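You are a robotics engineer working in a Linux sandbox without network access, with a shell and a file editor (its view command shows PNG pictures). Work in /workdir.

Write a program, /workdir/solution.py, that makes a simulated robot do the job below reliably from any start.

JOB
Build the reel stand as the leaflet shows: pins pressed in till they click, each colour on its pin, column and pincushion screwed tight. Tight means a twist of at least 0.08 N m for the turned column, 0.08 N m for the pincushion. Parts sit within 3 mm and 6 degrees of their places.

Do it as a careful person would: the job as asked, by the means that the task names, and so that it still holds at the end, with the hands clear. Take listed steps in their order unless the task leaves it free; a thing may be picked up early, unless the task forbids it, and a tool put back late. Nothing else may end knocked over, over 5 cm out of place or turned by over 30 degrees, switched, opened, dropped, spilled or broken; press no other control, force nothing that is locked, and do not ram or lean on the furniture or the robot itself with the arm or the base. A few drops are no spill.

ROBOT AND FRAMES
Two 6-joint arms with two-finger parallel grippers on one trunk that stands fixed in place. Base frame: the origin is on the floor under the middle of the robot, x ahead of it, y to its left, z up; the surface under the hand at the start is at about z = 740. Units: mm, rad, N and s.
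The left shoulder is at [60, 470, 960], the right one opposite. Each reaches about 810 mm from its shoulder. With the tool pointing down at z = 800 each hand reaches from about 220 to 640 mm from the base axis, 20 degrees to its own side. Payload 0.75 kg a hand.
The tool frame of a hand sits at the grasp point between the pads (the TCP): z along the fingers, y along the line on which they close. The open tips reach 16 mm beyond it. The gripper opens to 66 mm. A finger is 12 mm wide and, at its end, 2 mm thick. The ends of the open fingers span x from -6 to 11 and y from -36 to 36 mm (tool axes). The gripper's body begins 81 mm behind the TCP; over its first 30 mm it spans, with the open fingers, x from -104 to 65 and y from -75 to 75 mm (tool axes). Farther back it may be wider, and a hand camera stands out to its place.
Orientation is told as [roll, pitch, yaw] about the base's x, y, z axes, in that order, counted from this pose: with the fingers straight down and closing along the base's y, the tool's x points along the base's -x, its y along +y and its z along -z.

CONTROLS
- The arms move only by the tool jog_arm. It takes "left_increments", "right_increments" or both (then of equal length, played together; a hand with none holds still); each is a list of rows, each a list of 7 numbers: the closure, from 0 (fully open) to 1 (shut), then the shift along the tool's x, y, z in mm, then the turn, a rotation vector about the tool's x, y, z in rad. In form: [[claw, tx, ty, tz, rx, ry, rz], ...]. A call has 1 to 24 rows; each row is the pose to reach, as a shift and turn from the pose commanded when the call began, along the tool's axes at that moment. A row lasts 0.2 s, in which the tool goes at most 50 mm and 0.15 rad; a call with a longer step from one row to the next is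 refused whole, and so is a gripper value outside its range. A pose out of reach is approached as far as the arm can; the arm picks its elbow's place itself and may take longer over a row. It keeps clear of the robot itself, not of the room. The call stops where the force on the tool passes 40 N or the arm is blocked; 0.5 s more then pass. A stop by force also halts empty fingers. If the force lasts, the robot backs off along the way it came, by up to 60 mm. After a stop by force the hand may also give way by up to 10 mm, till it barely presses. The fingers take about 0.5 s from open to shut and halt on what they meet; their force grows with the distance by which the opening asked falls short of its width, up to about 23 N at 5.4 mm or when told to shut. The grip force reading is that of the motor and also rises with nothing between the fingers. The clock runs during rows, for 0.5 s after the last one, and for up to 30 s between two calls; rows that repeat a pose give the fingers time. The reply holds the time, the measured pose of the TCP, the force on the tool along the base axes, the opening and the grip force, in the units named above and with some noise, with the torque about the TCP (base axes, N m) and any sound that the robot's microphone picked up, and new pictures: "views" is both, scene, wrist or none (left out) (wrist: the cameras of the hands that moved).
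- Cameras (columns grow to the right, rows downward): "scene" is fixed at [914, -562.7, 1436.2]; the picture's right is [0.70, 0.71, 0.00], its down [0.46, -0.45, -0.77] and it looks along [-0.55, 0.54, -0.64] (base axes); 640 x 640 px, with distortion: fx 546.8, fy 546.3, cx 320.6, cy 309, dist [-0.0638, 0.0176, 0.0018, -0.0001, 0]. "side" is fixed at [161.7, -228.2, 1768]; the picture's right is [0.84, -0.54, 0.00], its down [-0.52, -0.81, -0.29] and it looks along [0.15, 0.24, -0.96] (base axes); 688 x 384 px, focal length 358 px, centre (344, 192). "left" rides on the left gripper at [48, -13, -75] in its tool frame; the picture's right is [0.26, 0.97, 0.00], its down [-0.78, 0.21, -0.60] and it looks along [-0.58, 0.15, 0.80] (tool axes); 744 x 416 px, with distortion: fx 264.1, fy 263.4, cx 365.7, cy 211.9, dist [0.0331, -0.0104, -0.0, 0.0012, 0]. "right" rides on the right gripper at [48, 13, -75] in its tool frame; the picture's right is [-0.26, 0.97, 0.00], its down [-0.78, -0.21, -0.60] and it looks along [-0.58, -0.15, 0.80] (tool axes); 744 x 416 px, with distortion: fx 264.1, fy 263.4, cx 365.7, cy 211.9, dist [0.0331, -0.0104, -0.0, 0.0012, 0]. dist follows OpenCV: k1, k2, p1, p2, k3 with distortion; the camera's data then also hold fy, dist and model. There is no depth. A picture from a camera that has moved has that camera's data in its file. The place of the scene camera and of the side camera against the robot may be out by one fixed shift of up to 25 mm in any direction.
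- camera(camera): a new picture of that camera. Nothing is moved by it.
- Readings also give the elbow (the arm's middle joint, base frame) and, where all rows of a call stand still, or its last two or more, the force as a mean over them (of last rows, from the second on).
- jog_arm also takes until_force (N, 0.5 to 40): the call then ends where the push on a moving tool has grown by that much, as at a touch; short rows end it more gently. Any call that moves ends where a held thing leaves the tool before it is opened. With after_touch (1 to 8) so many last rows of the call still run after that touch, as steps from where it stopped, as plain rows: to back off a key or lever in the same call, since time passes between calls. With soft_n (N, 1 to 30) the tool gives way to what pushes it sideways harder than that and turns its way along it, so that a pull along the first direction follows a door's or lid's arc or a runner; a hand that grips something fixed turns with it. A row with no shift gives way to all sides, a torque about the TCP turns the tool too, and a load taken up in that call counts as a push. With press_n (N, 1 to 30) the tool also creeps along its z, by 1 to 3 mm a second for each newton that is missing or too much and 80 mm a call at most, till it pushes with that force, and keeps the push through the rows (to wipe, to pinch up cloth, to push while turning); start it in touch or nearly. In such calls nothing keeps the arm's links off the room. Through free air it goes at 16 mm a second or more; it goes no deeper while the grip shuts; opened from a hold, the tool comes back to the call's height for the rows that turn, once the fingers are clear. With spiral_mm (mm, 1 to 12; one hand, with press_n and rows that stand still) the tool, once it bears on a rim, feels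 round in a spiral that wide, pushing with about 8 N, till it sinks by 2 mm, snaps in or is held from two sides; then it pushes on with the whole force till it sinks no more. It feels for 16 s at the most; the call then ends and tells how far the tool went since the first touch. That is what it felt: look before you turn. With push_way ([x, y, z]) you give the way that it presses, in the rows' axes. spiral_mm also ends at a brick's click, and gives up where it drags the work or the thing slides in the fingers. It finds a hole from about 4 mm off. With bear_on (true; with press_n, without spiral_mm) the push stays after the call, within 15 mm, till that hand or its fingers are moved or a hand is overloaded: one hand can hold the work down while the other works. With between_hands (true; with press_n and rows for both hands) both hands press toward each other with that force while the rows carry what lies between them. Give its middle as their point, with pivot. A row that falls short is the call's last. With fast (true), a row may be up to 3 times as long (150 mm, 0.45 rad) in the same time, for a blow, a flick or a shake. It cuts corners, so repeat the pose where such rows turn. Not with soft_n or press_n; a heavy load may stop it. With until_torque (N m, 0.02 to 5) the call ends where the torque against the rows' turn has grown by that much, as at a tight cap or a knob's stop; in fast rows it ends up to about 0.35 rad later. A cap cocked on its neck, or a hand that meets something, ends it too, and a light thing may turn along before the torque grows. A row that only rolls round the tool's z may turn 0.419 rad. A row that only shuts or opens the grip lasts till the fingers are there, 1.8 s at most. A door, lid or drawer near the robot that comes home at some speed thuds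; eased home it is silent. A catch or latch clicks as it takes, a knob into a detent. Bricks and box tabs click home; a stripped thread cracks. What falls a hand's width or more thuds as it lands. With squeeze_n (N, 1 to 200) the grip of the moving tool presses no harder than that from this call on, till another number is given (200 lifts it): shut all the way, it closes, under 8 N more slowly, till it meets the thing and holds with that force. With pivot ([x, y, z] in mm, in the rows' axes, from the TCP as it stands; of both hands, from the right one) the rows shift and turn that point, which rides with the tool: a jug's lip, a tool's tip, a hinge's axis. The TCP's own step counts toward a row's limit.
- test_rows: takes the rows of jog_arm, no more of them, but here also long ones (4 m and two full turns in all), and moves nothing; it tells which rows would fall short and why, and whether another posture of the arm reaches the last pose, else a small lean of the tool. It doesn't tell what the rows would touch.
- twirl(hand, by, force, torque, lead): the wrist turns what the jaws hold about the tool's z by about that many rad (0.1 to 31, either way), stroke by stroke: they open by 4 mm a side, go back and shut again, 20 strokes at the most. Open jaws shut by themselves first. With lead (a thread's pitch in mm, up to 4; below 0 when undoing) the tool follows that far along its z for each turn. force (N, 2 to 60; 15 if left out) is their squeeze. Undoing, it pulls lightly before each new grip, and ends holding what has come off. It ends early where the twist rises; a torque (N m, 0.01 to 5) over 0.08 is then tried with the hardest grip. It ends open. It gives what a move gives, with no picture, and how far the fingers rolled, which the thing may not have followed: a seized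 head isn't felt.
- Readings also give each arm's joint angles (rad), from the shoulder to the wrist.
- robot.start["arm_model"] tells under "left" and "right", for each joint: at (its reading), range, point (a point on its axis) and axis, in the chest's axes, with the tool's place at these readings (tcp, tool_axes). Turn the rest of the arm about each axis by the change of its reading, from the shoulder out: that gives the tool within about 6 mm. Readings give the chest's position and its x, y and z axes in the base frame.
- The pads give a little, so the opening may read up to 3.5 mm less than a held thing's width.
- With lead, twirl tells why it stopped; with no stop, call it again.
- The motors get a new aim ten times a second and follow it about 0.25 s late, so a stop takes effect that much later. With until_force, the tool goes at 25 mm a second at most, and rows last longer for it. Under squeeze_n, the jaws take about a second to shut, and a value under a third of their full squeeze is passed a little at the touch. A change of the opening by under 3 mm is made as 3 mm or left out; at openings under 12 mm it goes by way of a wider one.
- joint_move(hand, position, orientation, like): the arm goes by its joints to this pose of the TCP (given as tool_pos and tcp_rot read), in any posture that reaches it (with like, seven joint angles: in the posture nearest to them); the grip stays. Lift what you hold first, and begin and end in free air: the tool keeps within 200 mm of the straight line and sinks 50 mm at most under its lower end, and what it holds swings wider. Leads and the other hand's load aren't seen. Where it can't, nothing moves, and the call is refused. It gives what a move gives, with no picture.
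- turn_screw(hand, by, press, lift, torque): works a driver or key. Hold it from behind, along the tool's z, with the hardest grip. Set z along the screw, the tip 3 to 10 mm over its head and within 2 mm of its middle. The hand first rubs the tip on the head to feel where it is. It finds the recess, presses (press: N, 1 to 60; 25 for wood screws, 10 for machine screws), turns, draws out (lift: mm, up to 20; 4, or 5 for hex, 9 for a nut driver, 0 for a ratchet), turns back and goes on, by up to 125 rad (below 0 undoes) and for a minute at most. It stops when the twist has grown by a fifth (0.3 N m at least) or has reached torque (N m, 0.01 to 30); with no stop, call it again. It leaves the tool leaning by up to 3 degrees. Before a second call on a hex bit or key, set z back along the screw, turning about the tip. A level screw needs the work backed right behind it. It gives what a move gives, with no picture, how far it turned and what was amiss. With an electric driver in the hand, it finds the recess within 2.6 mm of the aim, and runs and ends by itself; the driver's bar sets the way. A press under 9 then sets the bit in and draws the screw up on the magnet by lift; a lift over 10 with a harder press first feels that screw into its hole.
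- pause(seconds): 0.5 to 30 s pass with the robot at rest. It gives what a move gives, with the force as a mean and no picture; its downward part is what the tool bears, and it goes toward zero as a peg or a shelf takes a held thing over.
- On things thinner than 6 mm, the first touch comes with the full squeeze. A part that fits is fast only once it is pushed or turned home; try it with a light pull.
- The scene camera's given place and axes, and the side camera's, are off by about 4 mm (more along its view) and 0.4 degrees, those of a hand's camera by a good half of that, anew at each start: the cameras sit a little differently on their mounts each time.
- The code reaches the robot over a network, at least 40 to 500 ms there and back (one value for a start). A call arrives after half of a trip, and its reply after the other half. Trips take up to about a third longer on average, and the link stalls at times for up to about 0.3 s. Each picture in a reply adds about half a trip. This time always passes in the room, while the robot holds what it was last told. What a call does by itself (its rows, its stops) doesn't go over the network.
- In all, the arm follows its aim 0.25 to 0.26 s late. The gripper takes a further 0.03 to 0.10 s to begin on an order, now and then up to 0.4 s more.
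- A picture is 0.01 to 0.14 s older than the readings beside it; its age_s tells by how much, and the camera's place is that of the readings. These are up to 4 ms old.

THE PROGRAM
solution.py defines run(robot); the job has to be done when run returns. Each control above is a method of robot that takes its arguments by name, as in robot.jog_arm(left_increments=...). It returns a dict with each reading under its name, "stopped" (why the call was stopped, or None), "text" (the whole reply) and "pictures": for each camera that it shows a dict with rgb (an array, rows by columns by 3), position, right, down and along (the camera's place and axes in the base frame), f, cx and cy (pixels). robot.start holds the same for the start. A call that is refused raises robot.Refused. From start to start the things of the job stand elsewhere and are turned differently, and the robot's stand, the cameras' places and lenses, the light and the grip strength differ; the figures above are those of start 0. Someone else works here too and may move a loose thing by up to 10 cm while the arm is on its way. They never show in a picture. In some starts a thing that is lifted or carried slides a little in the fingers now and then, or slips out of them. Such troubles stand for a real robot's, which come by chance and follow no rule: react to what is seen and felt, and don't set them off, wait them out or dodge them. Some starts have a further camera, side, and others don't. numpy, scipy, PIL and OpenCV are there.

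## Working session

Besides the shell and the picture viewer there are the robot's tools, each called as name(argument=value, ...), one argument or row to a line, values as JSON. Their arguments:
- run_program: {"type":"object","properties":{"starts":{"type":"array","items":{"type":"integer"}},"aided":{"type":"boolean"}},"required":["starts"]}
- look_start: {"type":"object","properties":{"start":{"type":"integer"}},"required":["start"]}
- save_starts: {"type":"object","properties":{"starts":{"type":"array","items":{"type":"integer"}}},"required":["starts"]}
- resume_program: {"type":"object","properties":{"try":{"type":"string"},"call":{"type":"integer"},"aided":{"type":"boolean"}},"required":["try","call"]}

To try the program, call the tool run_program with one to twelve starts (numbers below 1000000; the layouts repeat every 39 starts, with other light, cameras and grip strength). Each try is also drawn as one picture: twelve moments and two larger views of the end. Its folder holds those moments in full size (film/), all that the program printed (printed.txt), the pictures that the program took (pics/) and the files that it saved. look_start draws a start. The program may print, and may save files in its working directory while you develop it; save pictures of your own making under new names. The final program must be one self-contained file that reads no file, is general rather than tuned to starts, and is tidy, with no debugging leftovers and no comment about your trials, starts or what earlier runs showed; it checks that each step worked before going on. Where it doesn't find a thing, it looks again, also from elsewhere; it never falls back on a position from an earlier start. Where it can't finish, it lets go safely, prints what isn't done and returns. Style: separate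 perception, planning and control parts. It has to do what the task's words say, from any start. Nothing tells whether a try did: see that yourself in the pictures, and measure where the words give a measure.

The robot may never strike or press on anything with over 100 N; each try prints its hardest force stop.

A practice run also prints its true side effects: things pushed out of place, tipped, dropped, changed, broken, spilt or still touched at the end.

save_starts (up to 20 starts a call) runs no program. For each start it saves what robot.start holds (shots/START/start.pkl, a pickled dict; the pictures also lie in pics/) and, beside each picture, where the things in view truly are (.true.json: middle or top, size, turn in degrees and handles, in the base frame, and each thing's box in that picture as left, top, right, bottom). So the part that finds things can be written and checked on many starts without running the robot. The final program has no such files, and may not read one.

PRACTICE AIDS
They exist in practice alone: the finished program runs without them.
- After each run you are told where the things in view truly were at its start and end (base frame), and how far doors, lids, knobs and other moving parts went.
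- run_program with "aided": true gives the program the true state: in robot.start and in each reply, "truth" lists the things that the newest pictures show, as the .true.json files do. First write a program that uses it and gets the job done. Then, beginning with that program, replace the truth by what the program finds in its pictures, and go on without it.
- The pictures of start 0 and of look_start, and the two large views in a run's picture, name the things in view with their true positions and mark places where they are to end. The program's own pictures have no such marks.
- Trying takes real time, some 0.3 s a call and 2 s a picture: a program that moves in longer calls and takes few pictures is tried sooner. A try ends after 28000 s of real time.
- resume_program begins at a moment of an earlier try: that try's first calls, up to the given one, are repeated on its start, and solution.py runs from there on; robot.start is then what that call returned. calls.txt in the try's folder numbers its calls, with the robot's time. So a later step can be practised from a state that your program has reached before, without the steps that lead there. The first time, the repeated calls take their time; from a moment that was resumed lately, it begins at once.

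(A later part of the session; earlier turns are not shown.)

```bash
cd /workdir; cat src/f_job.py | sed -n 1,360p
```

```text
# ====================================================================================== THE JOB

TRIES_AT_A_HOLE, TRIES_AT_A_STEP = 8, 8
TIGHT = .17                     # N m: the twist that is asked for, on top of the joints' own friction
SCREW_GRIP = 700.               # N mm: squeeze times width, so that the pads slip before a thread strips
ANY_SQUEEZE = 200.
SLIP_PER_SQUEEZE = .67          # how hard a held pin can be pushed, for each newton of the grip
NOTCH = 2.5                     # the opening at which a pin's top does not pass between the fingertips
RUBS = (6, 2, 2), (6, 1.5, 3.5)     # N: down, ahead and across, to coax a pin into its hole


class Handler:
    """Finds, picks up and puts down the parts.

    places tells where those sit that are not simply loose, and done holds the names of the finished steps.
    """

    def __init__(self, robot):
        self.robot, self.scene = robot, Scene()
        self.places, self.brought, self.done = {}, set(), set()
        self.arms, self.busy, self.fixed_camera, self.pictures, self.eyes = [], None, None, [], []
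        self.lay_out()

    def lay_out(self):
        """The pins' holders, and the places that the leaflet gives the pins and the other parts."""
        scene, base, tier = self.scene, self.scene.base, self.scene.tier
        self.holders = [Place(scene.board, shift(*at), HOLDER_TOP, 1.1) for at in HOLDERS]
        self.sockets = {colour: Place(base, shift(*socket_at(corner), PIN_SEAT), BOSS_TOP - PIN_SEAT, 1.,
                                      name=f'pin for the {colour} reel') for colour, corner in LARGE_REELS.items()}
        rod, pin_top = scene.column.height - SHOULDER_OF_COLUMN, PIN_SEAT + scene.pins[0].height
        self.goals = {
            scene.column: Place(base, shift(z=COLUMN_SEAT), STUD_TOP - COLUMN_SEAT, 1.2, screwed=True),
            tier: Place(base, shift(z=TIER_SEAT), rod, 1.5),
            scene.thimble: Place(tier, shift(*peg_at(THIMBLE_CORNER), TIER_TOP + 1), WOODEN_PEG_TOP - TIER_TOP, 2.),
            scene.cushion: Place(base, shift(z=TIER_SEAT + HUB_TOP), rod - HUB_TOP, 1.5, screwed=True)}
        for colour, corner in LARGE_REELS.items():
            seat = shift(*socket_at(corner), BOSS_TOP)
            self.goals[scene.reels[colour]] = Place(base, seat, pin_top - BOSS_TOP, 1.5, slides=3.2, hover=7.)
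        for colour, corner in SMALL_REELS.items():
            seat = shift(*peg_at(corner), TIER_TOP)
            self.goals[scene.reels[colour]] = Place(tier, seat, BRASS_PEG_TOP - TIER_TOP, 1.3, slides=7.5)

    # ----- keeping track

    def empty_holes(self):
        return [place for place in [*self.holders, *self.sockets.values()] if place not in self.places.values()]

    def note_in(self, part, place):
        self.places[part] = place
        if place.holder is not self.scene.board:
            self.scene.holders[part] = place.holder

    def note_out(self, part):
        self.scene.holders.pop(part, None)
        self.done.discard(part.name)
        if part in self.places:
            self.done.discard(self.places.pop(part).name)

    def lose(self, part):
        part.hint, part.T = part.T, None
        self.note_out(part)

    def hear(self, sound, where):
        """A socket takes its pin with a snap and lets go of it with a pop."""
        socket = min(self.sockets.values(), key=lambda socket: norm(socket.T[:3, 3] - where))
        if sound == 'pop':
            self.done.discard(socket.name)
        else:
            self.done.add(socket.name)

    # ----- moving about

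    def obstacles(self, *but):
        missing = [part for part in self.scene.parts if part.T is None and part.hint is not None]
        return np.vstack([surface(self.scene.known(*but))] + [carry(part.hint, part.skin) for part in missing])

    def travel(self, arm, q, opening=None, look=True):
        """Takes the arm to a posture, once the other one is out of the way."""
        if self.busy is not arm:
            self.park()
        self.busy = arm
        if not np.isfinite(q).all():
            raise Trouble(f'the {arm.name} arm cannot reach there')
        load = arm.load and envelope(arm.load, arm.in_hand)
        corners = plan_path(arm, q, max(arm.opening, opening or 0), self.obstacles(arm.load), load)
        if opening is not None:
            arm.claw = 1 - opening / FULL_OPENING
        arm.travel(corners, look)

    def travel_to(self, arm, tool, opening=None):
        self.travel(arm, arm.calibration.joints(tool), opening)

    def park(self):
        if self.busy:
            self.travel(self.busy, self.busy.parked, look=False)
        self.busy = None

    # ----- finding the parts

    def overview(self):
        return Picture(self.robot.camera(camera='scene')['pictures']['scene'])

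    def find_stand(self):
        """Finds the mat with the stand's base, measures the hand cameras' mounts and parks the arms."""
        picture = self.overview()
        board, quality = find_board(picture, self.scene.known())
        if quality < .25:
            raise Trouble('the mat is not to be made out')
        self.fixed_camera = picture.T
        self.arms = self.arms or [Arm(self.robot, name, board, self.hear) for name in ('left', 'right')]
        for arm in self.arms:
            picture = Picture(self.robot.start['pictures'][arm.name])
            arm.calibration.mount, _ = measure_mount(picture, arm.calibration.mount, arm.opening)
            arm.set_posture(arm.parked)

    def view(self, target, distance, arms=None, avoid=()):
        """Takes a picture of the target with the hand that does it most easily."""
        plans = [(*plan_view(arm, np.array(target, float), distance, self.obstacles(), avoid), arm)
                 for arm in arms or self.arms]
        cost, q, arm = min(plans, key=lambda plan: plan[0] + .7 * (plan[2] is not self.busy))
        if np.isfinite(cost):
            self.travel(arm, q, FULL_OPENING)
            self.pictures.append(self.scene.see(arm)[0])

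    def survey(self):
        """Looks all over the mat with the fixed camera and with both hands, from new places each time."""
        self.park()
        self.pictures = [self.overview()]
        self.pictures[0].T = self.fixed_camera
        self.pictures[0].balance(self.scene.known())
        for arm in self.arms:
            for x, y, distance in ((-40, 60, 290), (-130, 130, 250), (-130, 310, 250), (20, 260, 270)):
                self.view((x, -arm.side * y, 0), distance, [arm], self.eyes)
        self.eyes = [picture.eye for picture in self.pictures]

    def seats(self, part):
        """The places made for a missing part that it may be in by now, or stuck on."""
        if part.slim or part not in self.brought:
            return self.empty_holes() if part.slim else []
        goal = self.goals[part]
        return [goal] + [goal.stuck_at(T) for T in askew(goal.T, goal.entry) if goal.slides]

    def find(self, part):
        """Searches the pictures at hand for a missing part: in the places made for it, then all over."""
        others, options = self.scene.known(part), []
        for seat in self.seats(part):
            part.T = seat.T
            options.append((agreement(part, self.pictures, others), seat))
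        share, seat = max(options, key=lambda option: option[0], default=(0, None))
        if share > (.4 if part.slim else .27):
            part.T = seat.T
            self.note_in(part, seat)
        else:
            share, T = (search_pin if part.slim else search)(part, self.pictures, others)
            part.T, part.hint = T if share > .29 else None, T if share > .12 else part.hint

    def look_round(self, part):
        """Looks for a missing part from several sides of where it is suspected."""
        spot, self.pictures = carry(part.hint, UP * part.height / 2) * (1, 1, .5), []
        for distance in (270, 220, 300):
            if part.T is None:
                self.view(spot, distance, avoid=[picture.eye for picture in self.pictures])
                if len(self.pictures) > 1:
                    self.find(part)

    def locate(self, part):
        """Makes sure that it is known where the part is."""
        if part.T is None and part.hint is not None:
            self.look_round(part)
        if part.T is None:
            self.survey()
            self.find(part)
        if part.T is None:
            raise Trouble(f'the {part.name} is nowhere to be seen')

    def examine(self, pin):
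        """Looks closely at a loose pin from several sides, to see how it rests and which end is its top."""
        self.pictures = []
        for distance in (160, 160, 170, 200, 240):
            if len(self.pictures) < 3:
                self.view(pin.middle, distance, avoid=[picture.eye for picture in self.pictures])
        trace_pin(pin, self.pictures)
        rise = pin.T[2, 2]
        if (rise if abs(rise) > .9 else sum(taper_odds(picture, pin) for picture in self.pictures)) < 0:
            pin.T = pin.flipped(pin.T)

    def find_parts(self):
        """Finds the leaflet's easel and as many parts as can be seen; the others are looked for in their turn."""
        self.survey()
        self.scene.easel.T = find_easel(self.pictures)
        for part in self.scene.parts:
            if part.T is None:
                self.find(part)
        for part in self.scene.parts:
            if part.T is None and part.hint is not None:
                self.look_round(part)

    def sight(self, arm, part, cov=None):
        """Measures a part in the hand's newest picture, which it gives. The part is lost if it is not
        where it should be. A pin in a hole can only stand upright there."""
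        if part.slim:
            picture, edges_agree = self.scene.see(arm)[0], False
            part.T = self.places[part].T if part in self.places else part.T
        else:
            picture, result = self.scene.see(arm, {part: part.cov + spread(.3, .005) if cov is None else cov})
            edges_agree = result.counts[part] < 8 or result.qualities[part] > .25
        share = None if edges_agree else support(picture, part, self.scene.known(part))
        if share is not None and share < .2:
            self.lose(part)
            raise Trouble(f'the {part.name} is not where it was')
        return picture

    # ----- picking up

    def reach_for(self, part, hop, tolerance):
        """Brings the hand up to the part and measures it; tells whether it lies as was planned for, with
        its turn within the tolerance."""
        self.travel_to(hop.arm, hop.pick @ shift(z=-BACK_OFF), opening_for(part))
        if part in self.places or part.slim:
            self.sight(hop.arm, part, spread(.3, (.02, .02, .01)) if abs(part.T[2, 2]) > .99 else spread(1.5, .12))
            return True
        picture, others, expected = self.scene.see(hop.arm)[0], self.scene.known(part), part.T
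        spot = part.middle * (1, 1, 0)
        witnesses = clearest(self.pictures, part, spot, others) if part.shiny else []
        share, part.T, cov = settle(part, picture, others, spot, witnesses)
        if share < .27:
            part.T = expected
            self.lose(part)
            raise Trouble(f'the {part.name} is not where it was')
        self.sight(hop.arm, part, cov)
        change = twist_between(hop.seen_at, nearest_equal(part, part.T, hop.seen_at))
        return norm(change[:3]) < 12 and norm(change[3:]) < tolerance

    @staticmethod
    def close_in(arm, tool_for, measure, tolerance=(1.5, 1., 1.5)):
        """Brings the open fingers round a part. tool_for() gives the pose for that as now believed, and
        measure() takes in a new picture."""
        for _ in range(4):
            tool = tool_for()
            if (np.abs(carry(inv(arm.tool) @ tool, PAD) - PAD) < tolerance).all():
                break
            arm.approach(tool, -14 * tool[:3, 2], look=True)
            measure()

    @staticmethod
    def grips(arm, part):
        return max(part.grip_width - 7, 2.5) < arm.opening < part.grip_width + 3

    def measure_grip(self, arm, part, reference):
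        """The pose in the hand of a part that the fingers have just centred between them."""
        if part.slim:
            self.scene.see(arm)
        held = inv(arm.tool) @ nearest_equal(part, part.T, reference)
        middle = carry(held, UP * part.grip_height) * (1, 0, 1)
        held = pose(aligned(held, unit(held[:3, 2] * (1, 0, 1)))[:3, :3], middle) @ shift(z=-part.grip_height)
        if part.slim:
            return held
        part.T, across = arm.tool @ held, unit(arm.tool[:3, 1] * (1, 1, 0))
        play = spread((.6, .4, .15), (.01, .008, .01), np.c_[np.cross(across, UP), across, UP])
        return inv(self.scene.see(arm, {part: play})[0].fingers.T) @ part.T

    def pick(self, part, hop):
        arm, grip, place = hop.arm, inv(hop.seen_at) @ hop.pick, self.places.get(part)
        self.close_in(arm, lambda: off_the_floor(nearest_equal(part, part.T, hop.seen_at) @ grip, opening_for(part)),
                      partial(self.sight, arm, part))
        if part.slim and abs(part.T[2, 2]) < .5:
            arm.lower(3)
        arm.hold(0., look=True, squeeze_n=ANY_SQUEEZE)
        if not self.grips(arm, part):
            self.lose(part)
            raise Trouble(f'the fingers missed the {part.name}')
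        self.note_out(part)
        arm.in_hand = self.measure_grip(arm, part, hop.seen_at)
        arm.load, arm.wanted = part, arm.q
        arm.glide(shift(z=place.entry + 3 if place else 6) @ arm.tool, pace=4)
        arm.glide(shift(z=36) @ arm.wanted_tool, look=True)
        self.see_load(arm, touched=place is not None)

    # ----- putting down

    def see_load(self, arm, touched=False):
        """Takes in the hand's newest picture, and how the load now sits in the fingers."""
        if not self.grips(arm, arm.load):
            raise Trouble(f'the {arm.load.name} slipped out')
        picture, _ = self.scene.see(arm)
        if arm.load.slim:
            track_pin(picture, arm.load, touched)
        else:
            track_load(picture, self.scene.known(), arm.load, touched)
        arm.in_hand = inv(picture.fingers.T) @ arm.load.T

    @staticmethod
    def miss(arm, place):
        """How far the load's underside is from its seat."""
        return (arm.tool @ arm.in_hand)[:3, 3] - place.T[:3, 3]

    @staticmethod
    def tool_over(hold, place, offset):
        """The tool pose, turned as in the hold, that has the load's underside at this offset from its entry."""
        underside = (hold.tool @ hold.arm.in_hand)[:3, 3]
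        return shift(*place.T[:3, 3] + UP * place.entry + offset - underside) @ hold.tool

    def plan_put(self, arm, place):
        return Station(arm.load, place, [arm], self.obstacles(arm.load), .3, arm.in_hand).check().best()

    def line_up(self, hold, place, offset):
        """Brings the load to just over its place, aside by the offset."""
        for k in range(5):
            hold.arm.approach(self.tool_over(hold, place, offset + place.hover * UP), 13 * UP, look=k == 0)
            if k == 0:
                self.see_load(hold.arm)
            if norm((self.miss(hold.arm, place) - offset)[:2]) < .55 * place.capture ** .7 * max(1, k - 1):
                break

    def sink(self, arm, place):
        """Lowers the load till something bears it, or till it can slide down the rest of the way; gives
        how far from its seat it then is. A little rubbing stops only a pin, and only before it has entered."""
        while True:
            before = self.miss(arm, place)
            free_run = 4 < before[2] < place.entry - 4.5 and not place.screwed and arm.lag < 2
            step = np.clip(before[2] - 2.5, 3, 9) if free_run else 3
            if place.slides:
                step = np.clip(before[2] - place.entry + place.depth, 1.5, 3)
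            borne = arm.lower(step, expected=before[2] < 1.5)
            height = self.miss(arm, place)[2]
            rubs = arm.lag < 5.5 and height > place.inside and (height < place.entry - 2 or not arm.load.slim)
            if borne and not rubs or height < (place.inside if place.slides else -8):
                return np.r_[before[:2], height]

    def coax(self, hold, place, miss):
        """Rubs a pin's tip round on the rim of its hole. If it drops in, lets the hole set it upright and
        lowers it the rest of the way; gives how far from its seat it then is."""
        arm, to_pads = hold.arm, shift(z=hold.arm.load.grip_height)
        arm.wanted = arm.q
        for forces in RUBS:
            arm.rub(*forces)
            now = self.miss(arm, place)
            if now[2] < miss[2] - 1.2 and norm(now[:2]) < 7:
                arm.in_hand = aligned(arm.in_hand @ to_pads, hold.tool[2, :3]) @ inv(to_pads)
                arm.wanted = arm.q
                arm.glide(self.tool_over(hold, place, UP * (now[2] - 1 - place.entry)), pace=2.5)
                return self.sink(arm, place)
            if norm(now[:2]) > 3.5:
                break
        return miss

    def come_to(self, hold, place):
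        self.travel_to(hold.arm, shift(z=place.depth + HEADROOM) @ hold.tool)
        self.see_load(hold.arm)
        return hold

    def put(self, arm, place):
        """Brings the load to its place and feels it into it; gives how it is then held. If a pin sways
        on the way, the hand makes up for that where it can."""
        hold, groping, drift = self.plan_put(arm, place), Groping(place.capture), np.zeros(3)
        if not np.isfinite(hold.cost):
            raise Trouble(f'the {arm.load.name} cannot be put there as it is held')
        self.come_to(hold, place)
        if place is self.goals.get(arm.load):
            self.brought.add(arm.load)
```

```bash
cd /workdir; cat src/f_job.py | sed -n 360,710p
```

```text
            self.brought.add(arm.load)
        for _ in range(TRIES_AT_A_HOLE):
            offset, peg = groping.next, arm.load.slim and place.entry > 0
            self.line_up(hold, place, offset - drift)
            end = miss = self.sink(arm, place)
            if peg and place.inside < miss[2] < place.entry + 4:
                end = self.coax(hold, place, miss)
            if (-4 if peg else -np.inf) < end[2] < place.inside and norm((end - offset)[:2]) < 4.5:
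                return hold
            groping.failed_at(miss)
            drift, arm.wanted = drift + .5 * np.clip(miss - offset, -2, 2) * (1, 1, 0), arm.q
            arm.glide(shift(z=place.entry + HEADROOM - self.miss(arm, place)[2]) @ arm.tool, look=True, pace=6)
            self.see_load(arm, touched=True)
            if (hold.tool @ arm.in_hand)[:3, 2] @ place.T[:3, 2] < np.cos(.06):
                better = self.plan_put(arm, place)
                hold = self.come_to(better, place) if np.isfinite(better.cost) else hold
        raise Trouble(f'the {arm.load.name} does not go in')

    def hand_over(self, arm, place):
        """Notes that the load now belongs to its place, whatever the fingers do."""
        part, arm.load = arm.load, None
        part.T = arm.tool @ arm.in_hand
        if place.entry:
            part.T = nearest_equal(part, place.T, part.T)
            self.note_in(part, place)

    @staticmethod
    def withdraw(arm, part):
        """Lets go of the part and backs away from it."""
        arm.relax(opening_for(part))
        arm.glide(arm.wanted_tool @ shift(z=-BACK_OFF), look=True)

    def relays(self, part, also_lying):
        """The places where a part can wait for another grip."""
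        holes = self.empty_holes() if part.slim else []
        return free_spots(part, self.scene.board, self.obstacles(part), also_lying) + holes

    def plan(self, part, goal):
        start = self.places.get(part, Place(self.scene.board, part.T))
        relays = [place for place in self.relays(part, abs(part.T[2, 2]) < .5) if place is not goal]
        planner = partial(plan_hop, part, start, goal, relays, self.arms, self.obstacles(part))
        hop = planner(leeway=0.)
        return hop if np.isfinite(hop.cost) else planner(leeway=.2)

    def bring(self, part, goal):
        """Takes the part to the goal, by as many hops as it needs, and leaves the fingers shut on it."""
        for count in range(7):
            if part.slim and part not in self.places:
                self.examine(part)
            hop = self.plan(part, goal)
            if not np.isfinite(hop.cost):
                self.lose(part)
                raise Trouble(f'no grip brings the {part.name} to its place')
            if self.reach_for(part, hop, .25 + .05 * count):
                self.pick(part, hop)
                hold = self.put(hop.arm, hop.place)
                self.hand_over(hop.arm, hop.place)
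                if hop.place is goal:
                    return hold
                self.withdraw(hop.arm, part)
        raise Trouble(f'the {part.name} does not get to its place')

    def recover(self):
        """After trouble: gets the hand free and empty."""
        arm = self.busy
        part = arm.load
        if part and not self.grips(arm, part):
            part.T, arm.load = arm.tool @ arm.in_hand, None
            self.lose(part)
        if not arm.load:
            arm.relax(min(arm.opening + 2 * FINGER_GAP, FULL_OPENING) if arm.claw > .9 else None)
            arm.retreat(-BACK_OFF * arm.tool[:3, 2])
            return
        arm.retreat(50 * UP)
        relays = sorted(self.relays(part, part.can_lie), key=lambda place: norm(place.T[:3, 3] - arm.tool[:3, 3]))
        for place in sorted(relays, key=lambda place: place.T[2, 2] < .5):
            if np.isfinite(self.plan_put(arm, place).cost):
                self.put(arm, place)
                self.hand_over(arm, place)
                self.withdraw(arm, part)
                return
        self.set_down()

    def set_down(self):
        """The last resort: lowers the load where it is till something bears it, and lets go."""
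        arm = self.busy
        while not arm.lower(6):
            pass
        part, arm.load = arm.load, None
        part.T = arm.tool @ arm.in_hand
        self.lose(part)
        self.withdraw(arm, part)


class Builder(Handler):
    """Does the leaflet's steps and checks each of them."""
    tier_tolerance = .03

    @property
    def retrying(self):
        return any(arm.troubled for arm in self.arms)

    def set_in(self, part, goal):
        """Puts a part in its place, lets go and looks whether it sits there."""
        self.locate(part)
        if self.places.get(part) is goal:
            return
        arm = self.bring(part, goal).arm
        if goal.slides:
            arm.hold(opening_for(part))
        self.withdraw(arm, part)
        picture, _ = self.scene.see(arm)
        if not part.slim and is_perched(picture, self.scene.known(), part, goal.entry):
            self.note_in(part, goal.stuck_at(part.T))
            raise Trouble(f'the {part.name} has not gone down')
        self.sight(arm, part, spread((.2, .2, .5), (.005, .005, .02)))

    def come_over(self, pin, covers, opening, sideways):
        """Brings a hand over a pin, or what sticks out of its covers, and looks at it. Gives the arm, and
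        a function for its tool pose with the fingertips at a height over the upright pin's top."""
        socket = self.places[pin]
        hold = plan_press(carry(socket.T, UP * pin.height), self.arms, self.obstacles(pin, *covers), opening, sideways)

        def over(height):
            return pose(hold.tool[:3, :3], carry(socket.T, UP * (pin.height + height))) @ shift(*-FINGERTIPS)

        self.travel_to(hold.arm, over(HEADROOM), opening)
        picture = self.scene.see(hold.arm)[0] if covers else self.sight(hold.arm, pin)
        if not covers and self.retrying:
            find_lean(picture, self.scene.known() + [picture.fingers], pin)
        return hold.arm, over

    def push_down(self, arm, socket, most):
        """Pushes harder and harder till the socket clicks; tells whether the hand kept its footing."""
        for force in np.arange(10, most, 3):
            if socket.name not in self.done and arm.lag > -3.5:
                arm.push(-UP * force)
        return arm.lag > -3.5

    def push_in_grip(self, pin, socket, covers):
        """Takes a pin near its top, sets it upright, and pushes it down as hard as the grip allows."""
        arm, over = self.come_over(pin, covers, opening_for(pin), sideways=False)
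        lean, along = carry(pin.T - socket.T, UP * pin.height), np.cross(arm.tool[:3, 1], UP)
        pin.T = socket.T
        self.close_in(arm, partial(over, -3 if covers else -12), partial(self.scene.see, arm))
        arm.hold(0., squeeze_n=ANY_SQUEEZE)
        if self.grips(arm, pin):
            arm.wanted = arm.calibration.joints(shift(*-.8 * along * (along @ lean)) @ arm.tool)
            self.push_down(arm, socket, SLIP_PER_SQUEEZE * arm.squeeze)
        elif not covers:
            self.lose(pin)
            raise Trouble(f'the fingers missed the {pin.name}')
        arm.relax(opening_for(pin))
        arm.glide(over(HEADROOM))

    def push_on_top(self, pin, socket, covers):
        """Presses a pin down with the fingertips; tells whether it bore the whole push without a click. They
        are parted a little and lean only sideways, so that the pin's top lodges between them."""
        arm, over = self.come_over(pin, covers, NOTCH, sideways=True)

        def gap():
            return (arm.tool - over(0))[:3, 3]

        for _ in range(6):
            arm.approach(over(4), 13 * UP)
            if norm(gap()[:2]) < 1:
                while not arm.lower(3, expected=gap()[2] < 2) and gap()[2] > -4:
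                    pass
                if abs(gap() @ arm.tool[:3, 1]) < 1.8 and gap()[2] > -4:
                    break
        arm.wanted = arm.q
        bore_it = gap()[2] > -4 and self.push_down(arm, socket, 30) and socket.name not in self.done
        arm.relax(opening_for(pin))
        arm.glide(over(HEADROOM))
        return bore_it

    def fit_pin(self, colour):
        """Sets a pin in the socket for this colour and presses it home, also anew under its reel."""
        socket, reel = self.sockets[colour], self.scene.reels[colour]
        for pin in self.scene.pins:
            self.locate(pin)
        if socket in self.empty_holes():
            spare = [pin for pin in self.scene.pins if self.places.get(pin) not in self.sockets.values()]
            fallen = [pin for pin in spare if pin not in self.places]
            self.set_in(min(fallen or spare, key=lambda pin: self.plan(pin, socket).cost), socket)
        pin, covers = next(pin for pin, place in self.places.items() if place is socket), [reel] * (reel in self.places)
        if socket.name not in self.done:
            self.push_in_grip(pin, socket, covers)
        firm = socket.name not in self.done and self.push_on_top(pin, socket, covers)
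        if socket.name not in self.done and not (covers and firm and self.retrying):
            raise Trouble('the pin did not click')

    @staticmethod
    def stroke(arm, axis, arc):
        """Turns what the fingers hold clockwise, by arc or till it resists; gives how far that was."""
        start, arm.wanted, pieces = arm.tool, arm.q, int(arc / .8) + 1
        for piece in range(pieces):
            angles = (piece + eased(9)) * arc / pieces
            arm.follow(arm.around(axis, start, -angles, -1 - THREAD_PITCH * angles / (2 * np.pi)))
            if arm.twist > TIGHT:
                break
        return angles[-1]

    def take_hold(self, part, screwed=False):
        """Brings a hand up to a part on the stand's axis, to turn it there; gives the hold and the grip."""
        now = Place(self.scene.base, inv(self.scene.base.T) @ part.T, screwed=screwed)
        hold = Station(part, now, self.arms, self.obstacles(part)).check().best()
        if not np.isfinite(hold.cost):
            raise Trouble(f'no hand can turn the {part.name}')
        self.travel_to(hold.arm, hold.tool @ shift(z=-BACK_OFF), opening_for(part))
        return hold, inv(now.T) @ hold.tool

    def grip_to_turn(self, arm, part, tool_for, measure):
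        self.close_in(arm, tool_for, measure, (2.5, 2, 3))
        arm.hold(0., look=part.keyed, squeeze_n=SCREW_GRIP / part.grip_width)
        if not self.grips(arm, part):
            raise Trouble(f'the fingers missed the {part.name}')

    def screw_on(self, part, goal):
        """Sets a part on its thread and turns it, stroke by stroke, till it is down and tight."""
        self.locate(part)
        if self.places.get(part) is not goal:
            hold = self.bring(part, goal)
            self.stroke(hold.arm, goal.T[:3, 3], hold.arc)
            part.T = shift(z=THREAD_LENGTH) @ goal.T
            self.withdraw(hold.arm, part)

        def note_height(change=0.):
            part.T = shift(z=np.clip((part.T - goal.T)[2, 3] + change, 0, THREAD_LENGTH + 1)) @ goal.T

        def measure(play=.4):
            self.sight(arm, part, spread((.1, .1, play), .002))
            note_height()

        note_height()
        (_, arm, _, arc), grip = self.take_hold(part, screwed=True)
        measure(1.)
        turned = tight = 0
        while tight < 2 and turned < 2 * np.pi * (THREAD_LENGTH + 1.5) / THREAD_PITCH:
            self.grip_to_turn(arm, part, lambda: part.T @ grip, measure)
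            angle = self.stroke(arm, goal.T[:3, 3], arc)
            turned, resists = turned + angle, arm.twist > TIGHT
            note_height(0 if resists else -THREAD_PITCH * angle / (2 * np.pi))
            arm.relax(opening_for(part))
            angles = angle * (eased(int(angle / .11) + 4) - 1)
            arm.follow(arm.around(goal.T[:3, 3], part.T @ grip, angles, 0 * angles), look=True)
            measure()
            tight = tight + 1 if resists and (part.T - goal.T)[2, 3] < 2 else 0
        self.withdraw(arm, part)
        if tight < 2:
            raise Trouble(f'the {part.name} does not get tight')

    def square_tier(self):
        """Turns the tier on the column till its pegs stand as the leaflet shows, making up for what the
        last turn fell short by. The more tries that takes, the more of the allowed error is put up with."""
        scene, tier, shortfall = self.scene, self.scene.tier, 0.
        for _ in range(4):
            if abs(scene.tier_turn) < self.tier_tolerance:
                return
            self.tier_tolerance = min(self.tier_tolerance + .005, .07)
            (_, arm, _, _), grip = self.take_hold(tier)
            scene.see(arm)
            self.grip_to_turn(arm, tier, lambda: tier.T @ grip, partial(scene.see, arm))
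            scene.see(arm)
            start, arm.wanted, angles = arm.tool, arm.q, eased(7) * np.clip(-scene.tier_turn - shortfall, -.5, .5)
            arm.follow(arm.around(tier.T[:3, 3], start, angles, 0 * angles))
            scene.turn_tier(scene.tier_turn + twist_between(start, arm.tool)[5])
            self.withdraw(arm, tier)
            scene.see(arm)
            shortfall = shortfall + .8 * scene.tier_turn if abs(scene.tier_turn) < .15 else 0.
        if abs(scene.tier_turn) > self.tier_tolerance:
            raise Trouble('the upper tier does not stay at its turn')

    def inspect(self, parts):
        """Looks at the stand from several sides, to see that these parts still sit in their places."""
        self.pictures = []
        for _ in range(3):
            self.view(np.mean([part.middle for part in parts], axis=0), 240,
                      avoid=[picture.eye for picture in self.pictures])
        for part in parts:
            shares = [support(picture, part, self.scene.known(part)) for picture in self.pictures]
            if np.mean([share for share in shares if share is not None] or [1]) < (.1 if part.shiny else .23):
                self.lose(part)
                raise Trouble(f'the {part.name} has left its place')

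    def steps(self):
        """What there is to do, by name and in the leaflet's order; of like steps, the farthest come first."""
        scene, goals = self.scene, self.goals
        large, small = (sorted(plan, key=lambda colour: (-plan[colour][0], plan[colour][1]))
                        for plan in (LARGE_REELS, SMALL_REELS))
        lower, upper = [scene.reels[colour] for colour in large], [scene.reels[c] for c in small] + [scene.thimble]

        def fitting(*parts):
            return {part.name: partial(self.screw_on if goals[part].screwed else self.set_in, part, goals[part])
                    for part in parts}

        return {'finding the stand': self.find_stand, 'finding the parts': self.find_parts,
                **{self.sockets[colour].name: partial(self.fit_pin, colour) for colour in large},
                **fitting(scene.column, *lower), 'check of the large reels': partial(self.inspect, lower),
                **fitting(scene.tier), 'turn of the bare tier': self.square_tier,
                **fitting(*upper), 'check of the loaded tier': partial(self.inspect, upper),
                'turn of the loaded tier': self.square_tier,
                **fitting(scene.cushion), 'check of the whole': partial(self.inspect, lower + upper)}

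    def undone(self):
        return [name for name in self.steps() if name not in self.done]

    def attempt(self, name, step, troubled):
        """Does a step, after trouble with the hand freed first; tells whether it worked."""
        try:
            if troubled and self.busy:
                self.recover()
            step()
        except (Trouble, ValueError) as trouble:
            print(f'{name}: {trouble}')
            if self.busy:
                self.busy.troubled.append(self.busy.q)
            return False
        self.done.add(name)
        for arm in self.arms:
            arm.troubled = []
        return True

    def build(self):
        """Always takes the first step that is not done, till none is left or one keeps failing. Then
        takes the hands away."""
        tries, worked = Counter(), True
        while self.undone() and tries[self.undone()[0]] < TRIES_AT_A_STEP:
            name = self.undone()[0]
            tries[name] += 1
            worked = self.attempt(name, self.steps()[name], not worked)
        for _ in range(3):
            worked = self.attempt('taking the hands away', self.park, not worked)
            if worked:
                return
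        if self.busy.load:
            self.attempt('letting go', self.set_down, False)


def run(robot):
    builder = Builder(robot)
    builder.build()
    print('Not done: ' + ', '.join(builder.undone()) if builder.undone() else 'The reel stand is built.')
```

```bash
cd /workdir; cat src/a_basics.py src/d_planning.py
```

```text
"""Builds the reel stand with two arms.

The parts of the program: models (shapes of the parts, the hand and the arm), perception (fits the
models to pictures), planning (grips, routes and paths), control (moves the arms) and the job.

Lengths are in mm. Poses are 4x4 matrices in the board frame: its origin lies on the mat under the
middle of the stand's base, x points away from the robot, y to the robot's left and z up.
"""
import itertools
import re
from collections import Counter, namedtuple
from functools import partial

import cv2
import numpy as np
from numpy.linalg import inv
from scipy.sparse.csgraph import shortest_path
from scipy.spatial import ConvexHull
from scipy.spatial.transform import Rotation

cv2.setNumThreads(1)
UP = np.array([0., 0., 1.])
EYE = np.eye(3)


class Trouble(Exception):
    """A step did not work out."""


def rot(vector):
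    return cv2.Rodrigues(np.asarray(vector, float))[0]


def rotvec(R):
    return Rotation.from_matrix(R).as_rotvec()


def norm(v):
    return np.linalg.norm(v, axis=-1)


def unit(v):
    return v / np.maximum(norm(v), 1e-12)[..., None]


def skew(v):
    return np.cross(EYE, v)


def pose(R=EYE, p=(0, 0, 0)):
    T = np.eye(4)
    T[:3, :3], T[:3, 3] = R, p
    return T


def shift(x=0., y=0., z=0.):
    return pose(p=(x, y, z))


def spin(angle):
    return pose(rot(UP * angle))


def carry(T, points):
    return np.asarray(points, float) @ T[:3, :3].T + T[:3, 3]


def nudge(T, twist):
    """T shifted by twist[:3] and turned about its own origin by twist[3:]."""
    return pose(rot(twist[3:]) @ T[:3, :3], T[:3, 3] + twist[:3])


def twist_between(start, end):
    return np.r_[end[:3, 3] - start[:3, 3], rotvec(end[:3, :3] @ start[:3, :3].T)]


def swing(a, b):
    """The least rotation that takes the unit vector a to b."""
    axis = np.cross(a, b)
    return rot(unit(axis) * np.arctan2(norm(axis), a @ b))


def spread(shifts, turns, axes=EYE, pivot=(0, 0, 0)):
    """Covariance of a twist, from its deviations along and about the axes through a pivot."""
    A = np.block([[axes, skew(np.asarray(pivot, float)) @ axes], [np.zeros((3, 3)), axes]])
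    A = A * np.r_[np.broadcast_to(shifts, 3), np.broadcast_to(turns, 3)]
    return A @ A.T


# ===================================================================================== PLANNING

PITCHES, AZIMUTHS = np.radians(np.arange(-90, 91, 5)), np.arange(24) * np.pi / 12
FINGER_GAP = 7.         # between each open finger and the part
BACK_OFF = 45.          # the hand comes in along its fingers from this far
HEADROOM = 16.          # a carried part stops this far over what it goes on or in
CRUISE = 44.            # paths keep above this height, in case a loose part has been moved
HOP_COST = 2.           # against the cost of awkward postures and tight places
FINGERTIPS = np.array([4.8, 0., 16.])

# One arm takes a part that it sees at seen_at with its tool at pick, and brings it to the place.
Hop = namedtuple('Hop', 'cost arm seen_at pick place')
# An arm holds a part with its tool at this pose; if it is screwed, it can turn it clockwise by arc.
Hold = namedtuple('Hold', 'cost arm tool arc')


class Place:
    """Where a part can go: at the pose local on the body holder. It enters by entry mm, and finds its
    way in from capture mm aside. There it may be screwed, or it slides down to its seat by itself once it
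    has entered by so many mm. The hand lines it up hover mm over the entry and takes it in by depth, and
    it is in from the height inside on."""

    def __init__(self, holder, local, entry=0., capture=3., screwed=False, slides=0., hover=3., name=None):
        self.holder, self.local, self.entry, self.capture, self.hover = holder, local, entry, capture, hover
        self.screwed, self.slides, self.name, self.depth = screwed, slides, name, slides or entry
        self.inside = entry - .8 * slides if slides else THREAD_LENGTH + 3 if screwed else 4.5

    @property
    def T(self):
        return self.holder.T @ self.local

    @property
    def let_go(self):
        """The part's pose when the hand lets go of it."""
        return shift(z=self.entry - self.depth) @ self.T

    def stuck_at(self, T):
        """The place of a part that has got stuck at the pose T on its way in."""
        return Place(self.holder, inv(self.holder.T) @ T, self.entry)


def strain(q, leeway=0.):
    """How awkward the postures are; infinite for those that the arm cannot or should not take."""
    waist, shoulder, elbow, forearm, pitch, roll = np.moveaxis(q, -1, 0)
    outward = norm(UPPER_ARM) * np.sin(shoulder + ELBOW_STRAIGHT) + FOREARM * np.sin(shoulder + elbow)
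    slack = np.stack([(elbow - .5) / .45, (2.45 - elbow) / .3, (1.18 - shoulder) / .1, (pitch - .4) / .3,
                      (2.1 - pitch) / .2, (1.7 - abs(forearm)) / .6, (2.85 - abs(roll)) / .5,
                      (outward * np.cos(waist) - 70) / 40], -1)
    cost = (np.maximum(1 - slack, 0) ** 2).sum(-1) + .03 * roll ** 2 + .15 * forearm ** 2
    return np.where((slack > -leeway).all(-1), cost, np.inf)


def misgiving(arm, q):
    """What the postures cost for being like those in which this arm has just had trouble."""
    return sum(1.5 * np.exp(-(norm(np.nan_to_num(q) - troubled) / .4) ** 2) for troubled in arm.troubled)


def platform_gap(arm, q):
    """How far the open hand stays from the robot's own platform, both as the arm reads and truly."""
    points = np.vstack([carry(forward(q + offsets)[0], OPEN_HAND) for offsets in (0, arm.calibration.offsets)])
    return (points[:, ::2] - PLATFORM_EDGE).max(1).min()


def tool_poses(point):
    """Tool poses, by pitch and azimuth, that have this point of the tool at the origin. A pitch above
    zero leans the fingers along the azimuth and takes the camera down."""
    return np.array([[spin(azimuth) @ pose(rot((0, -pitch, 0)) @ DOWN) @ shift(*-point) for azimuth in AZIMUTHS]
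                     for pitch in PITCHES])


PINCHES = tool_poses(PAD)


def opening_for(part):
    return min(part.grip_width + 2 * FINGER_GAP, FULL_OPENING)


def aligned(T, axis):
    """T swung about its origin till its z lies along the axis."""
    return pose(swing(T[:3, 2], axis) @ T[:3, :3], T[:3, 3])


def nearest_equal(part, T, reference):
    """Of the poses that look the same as T for this part, the one nearest to the reference."""
    if part.two_way and T[:3, 2] @ reference[:3, 2] < 0:
        T = part.flipped(T)
    return T if part.keyed else pose(aligned(reference, T[:3, 2])[:3, :3], T[:3, 3])


def levelled(part, T):
    """T turned about the part's axis so that its y is level, if that makes no difference to the part."""
    across = np.cross(UP, T[:3, 2])
    if part.keyed or norm(across) < .05:
        return T
    return pose(np.c_[np.cross(unit(across), T[:3, 2]), unit(across), T[:3, 2]], T[:3, 3])


def off_the_floor(tools, opening):
    """The tool poses, raised where the fingertips would touch the mat or the table."""
    tips = np.vstack([np.add(FINGER_TIP[:4], (0, opening / 2, 0)) * (1, side, 1) for side in (1, -1)])
    tips = tips @ np.swapaxes(tools[..., :3, :3], -1, -2) + tools[..., None, :3, 3]
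    tools = tools.copy()
    tools[..., 2, 3] += np.maximum((floor_at(tips) + 1.5 - tips[..., 2]).max(-1), 0)
    return tools


def envelope(part, T):
    """A prism round the part at the pose T."""
    a = np.arange(8) * np.pi / 4
    return Hull(carry(T, [(1.06 * part.radius * np.cos(b), 1.06 * part.radius * np.sin(b), z)
                          for b in a for z in (0, part.height)]))


def clearance(tools, opening, points, load=None):
    """For each tool pose, how far the hand and its load stay from the points and the floor."""
    room = np.empty(len(tools))
    outline = [np.add(hull.corners, (0, opening / 2, 0)) * (1, side, 1) for hull in FINGER for side in (1, -1)]
    outline = np.vstack(outline + ([load.corners] if load else []))
    for i, T in enumerate(tools):
        local = carry(inv(T), points)
        near = local[norm(local) < 190]
        folded = np.c_[near[:, 0], np.abs(near[:, 1]) - opening / 2, near[:, 2]]
        slim, bulky = carry(T, outline), carry(T, PALM_OUTLINE)
        room[i] = np.concatenate(
            [hull.distance(folded) for hull in FINGER] +
            [hull.distance(local[local[:, 2] < -30]) - 4 for hull in PALM] +
            [slim[:, 2] - floor_at(slim) + 4, bulky[:, 2] - floor_at(bulky, 20) - 4] +
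            ([load.distance(near)] if load else [])).min()
    return room


def surface(bodies):
    """Points on all of the bodies that stand out above the mat."""
    return np.vstack([carry(body.T, body.skin) for body in bodies])


class Station:
    """What it costs each arm to hold a part at a place, by pitch and azimuth of the grip; or, for a part
    that is in the hand already, by azimuth alone. With leeway, more awkward grips are put up with."""

    def __init__(self, part, place, arms, points, leeway=0., in_hand=None):
        self.part, self.place, self.arms, self.points, self.leeway = part, place, arms, points, leeway
        if in_hand is None:
            self.tools = off_the_floor(place.let_go @ shift(z=part.grip_height) @ PINCHES, opening_for(part))
        else:
            self.tools = place.let_go @ np.array([[spin(a) for a in ([0] if part.keyed else AZIMUTHS)]]) @ inv(in_hand)
        stages = (self.tools, self.tools @ shift(z=-BACK_OFF), shift(z=place.depth + HEADROOM) @ self.tools)
        camera_side, across, along = np.moveaxis(self.tools[..., 2, :3], -1, 0)
        self.joints = np.array([[arm.calibration.joints(T) for T in stages] for arm in arms])
        self.cost = (strain(self.joints, leeway).max(1) + 1.2 * np.arccos(np.clip(-along, -1, 1)) ** 2 +
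                     20 * across ** 2 + 3 * np.maximum(camera_side + .1, 0) ** 2)
        self.cost[:, np.maximum(np.abs(across) - .4, along + .35) > leeway / 2] = np.inf
        self.arcs, self.checked = np.zeros(self.cost.shape), False

    def check(self):
        """Adds the cost of coming close to things, which takes longer to find."""
        opening, usable, self.checked = opening_for(self.part), np.isfinite(self.cost).any(0), True
        points = np.vstack([self.points[norm(self.points - self.place.T[:3, 3]) < 270],
                            carry(self.place.let_go, self.part.skin)])
        room, least = np.where(usable, np.inf, -1.), 2 - 30 * self.leeway ** 2
        for back in (0, 30):
            usable = room > least
            room[usable] = np.minimum(room[usable], clearance(self.tools[usable] @ shift(z=-back), opening, points))
        self.cost = self.cost + np.where(room > least, np.maximum(1 - (room - 2) / 4.5, 0) ** 2, np.inf)
        for arm, q, cost in zip(self.arms, self.joints[:, 0], self.cost):
            usable = np.isfinite(cost)
            gaps = np.array([platform_gap(arm, posture) for posture in q[usable]])
            cost[usable] += np.where(gaps > -20 * self.leeway, np.maximum(1 - gaps / 10, 0) ** 2, np.inf)
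            cost += misgiving(arm, q)
        if self.place.screwed:
            self.weigh_strokes()
        return self

    def weigh_strokes(self):
        """Lets each grip cost what the best clockwise stroke from it does."""
        q, worst, options = self.joints[:, 0], self.cost, []
        smooth = np.abs(q - np.roll(q, 1, 2)).max(-1) < .7
        for steps in range(1, 17):
            onward = np.where(np.roll(smooth, steps - 1, 2), np.roll(self.cost, steps, 2), np.inf)
            worst = np.maximum(worst, onward)
            options.append(worst + 10 / steps)
        self.cost, self.arcs = np.min(options, axis=0), (np.argmin(options, axis=0) + 1) * AZIMUTHS[1]

    @property
    def holds(self):
        """The least cost for each way of holding the part that makes a difference to it."""
        return self.cost if self.part.keyed else self.cost.min(2, keepdims=True)

    def best(self):
        index = np.unravel_index(self.cost.argmin(), self.cost.shape)
        return Hold(self.cost[index], self.arms[index[0]], self.tools[index[1:]], self.arcs[index])


def plan_hop(part, start, goal, relays, arms, points, leeway):
    """The first hop of the cheapest route for the part to its goal: directly or by way of relays."""
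    ends_up = [part.T, part.flipped(part.T)] if part.two_way else [part.T]
    starts = [Place(start.holder, inv(start.holder.T) @ levelled(part, T), start.entry) for T in ends_up]
    stations = [Station(part, place, arms, points, leeway) for place in [goal] + starts + relays]
    while True:
        holds = np.array([station.holds.ravel() for station in stations])
        hops = np.array([(holds + row).min(1) for row in holds]) + HOP_COST
        to_goal, onward = shortest_path(hops, indices=0, return_predecessors=True)
        route = [1 + to_goal[1:1 + len(starts)].argmin()]
        if not np.isfinite(to_goal[route[0]]):
            return Hop(np.inf, None, None, None, None)
        while route[-1]:
            route.append(onward[route[-1]])
        unchecked = [stations[i] for i in route if not stations[i].checked]
        if not unchecked:
            break
        unchecked[0].check()
    first, second = stations[route[0]], stations[route[1]]
    a, p, z = np.unravel_index((first.holds + second.holds).argmin(), first.holds.shape)
    pick = first.tools[p, z if part.keyed else first.cost[a, p].argmin()]
    return Hop(to_goal[route[0]], arms[a], first.place.T, pick, second.place)


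def free_spots(part, board, points, also_lying):
    """Places on the mat where the part can be set down with room round it."""
    spots = [np.array([x, y, 0.]) for x in (-175, -140, -100, -20) for y in range(-300, 301, 50)]
    spots = [spot for spot in spots if norm((points - spot)[:, :2]).min() > part.radius + 28
             and spot[0] - part.radius > MAT_X[0] + 5]
    poses = [shift(*spot) @ spin(k * np.pi / 2) for spot in spots for k in range(4 if part.keyed else 1)]
    poses = [] if part.slim else poses
    if also_lying:
        lying = pose(rot((0, np.pi / 2, 0)), (-part.height / 2, 0, part.radius))
        poses += [shift(*spot) @ spin(k * np.pi / 4) @ lying for spot in spots[::3] for k in range(8)]
    return [Place(board, T) for T in poses]


def plan_press(top, arms, points, opening, sideways):
    """The best way to bring the fingertips to the point top from above. Where the hand has to lean, it
    does so sideways (toward one of its fingers) or not, as told."""
    rolls = (-np.pi / 2, np.pi / 2) if sideways else (0.,)
    tools = np.array([shift(*top) @ tool_poses(np.zeros(3)) @ spin(roll) @ shift(*-FINGERTIPS) for roll in rolls])
    tools, options = tools.reshape(-1, 4, 4), []
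    lean = np.arccos(np.clip(-tools[:, 2, 2], -1, 1))
    for arm in arms:
        q = np.array([arm.calibration.joints(shift(z=z) @ tools) for z in (-10, 20)])
        cost = strain(q).max(0) + misgiving(arm, q[0]) + 3 * np.maximum(tools[:, 2, 0], 0)
        cost = cost + np.where(lean < .62, 10 * lean ** 2, np.inf)
        options += [Hold(cost[i], arm, tools[i], 0.) for i in np.flatnonzero(np.isfinite(cost))]
    for least, hold in itertools.product((4, -3), sorted(options, key=lambda hold: hold.cost)):
        if clearance([shift(z=-6) @ hold.tool], opening, points)[0] > least:
            return hold
    raise Trouble('no hand can press there')


def plan_view(arm, target, distance, points, avoid=()):
    """The cheapest posture in which the hand's camera sees the target from that far, away from the
    camera places to avoid; as (cost, joints)."""
    mount = arm.calibration.mount
    tools = (shift(*target) @ tool_poses(carry(mount, unit(np.array([0, .12, 1.])) * distance))).reshape(-1, 4, 4)
    cameras, q = tools @ mount, arm.calibration.joints(tools)
    cost = strain(q) + 3 * (np.arccos(-cameras[:, 2, 2]) - .55) ** 2 + np.where(cameras[:, 2, 2] > -.35, np.inf, 0)
    for eye in avoid:
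        cost = cost + 2 * np.exp(-(norm(cameras[:, :3, 3] - eye) / (.5 * distance)) ** 2)
    for i in np.argsort(cost)[:60]:
        if np.isfinite(cost[i]) and min(clearance([tools[i]], FULL_OPENING, points)[0], platform_gap(arm, q[i])) > 25:
            return cost[i], q[i]
    return np.inf, None


def plan_path(arm, end, opening, points, load=None):
    """Postures from the arm's own to end that keep clear of things, with the shoulder raised on the
    way no more than it takes."""
    start, raised, best = arm.q, np.array([0, -1., 0, 0, 0, 0]), (-np.inf, None)
    for a, b in sorted(itertools.product((0, .05, .12, .22, .36, .55), repeat=2), key=lambda ab: sum(ab) + max(ab)):
        corners = [start, start + a * raised, end + b * raised, end]
        path = np.vstack([np.linspace(p, q, int(norm((q - p) * (1, 1, .7, .4, .4, .2)) / .035) + 2)
                          for p, q in zip(corners, corners[1:])])
        tools = np.array([arm.calibration.tool(q) for q in path])
        room, at = clearance(tools, opening, points, load), tools[:, :3, 3]
        needed = np.minimum(room[0] - 2 + .2 * norm(at - at[0]), room[-1] - 2 + .2 * norm(at - at[-1]))
        lowest = (tools[:, 2, :3] @ np.vstack([FINGERTIPS, *([load.corners] if load else [])]).T).min(1) + at[:, 2]
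        away = np.minimum(norm((at - at[0])[:, :2]), norm((at - at[-1])[:, :2]))
        spare = min((room - np.minimum(needed, 16)).min(), np.where(away > 45, lowest - CRUISE - 10, 1).min())
        if spare > best[0]:
            best = spare, corners[1:]
        if spare > 0:
            break
    if best[0] < -8:
        raise Trouble('no free path')
    return best[1]


class Groping:
    """Where to try next for a hole, as an offset from where it is seen, given the tries that failed."""
    CELL = .2

    def __init__(self, capture):
        self.capture, self.offsets = capture, plane(*[np.arange(-30, 31) * self.CELL] * 2, 0)
        self.chance = (1 + (norm(self.offsets) / 1.6) ** 2) ** -2.5

    def failed_at(self, offset):
        self.chance *= 1 - .75 * np.exp(-(norm((self.offsets - offset)[..., :2]) / self.capture) ** 4)

    @property
    def next(self):
        worth = cv2.GaussianBlur(self.chance, (0, 0), .6 * self.capture / self.CELL)
        return self.offsets.reshape(-1, 3)[worth.argmax()]
```

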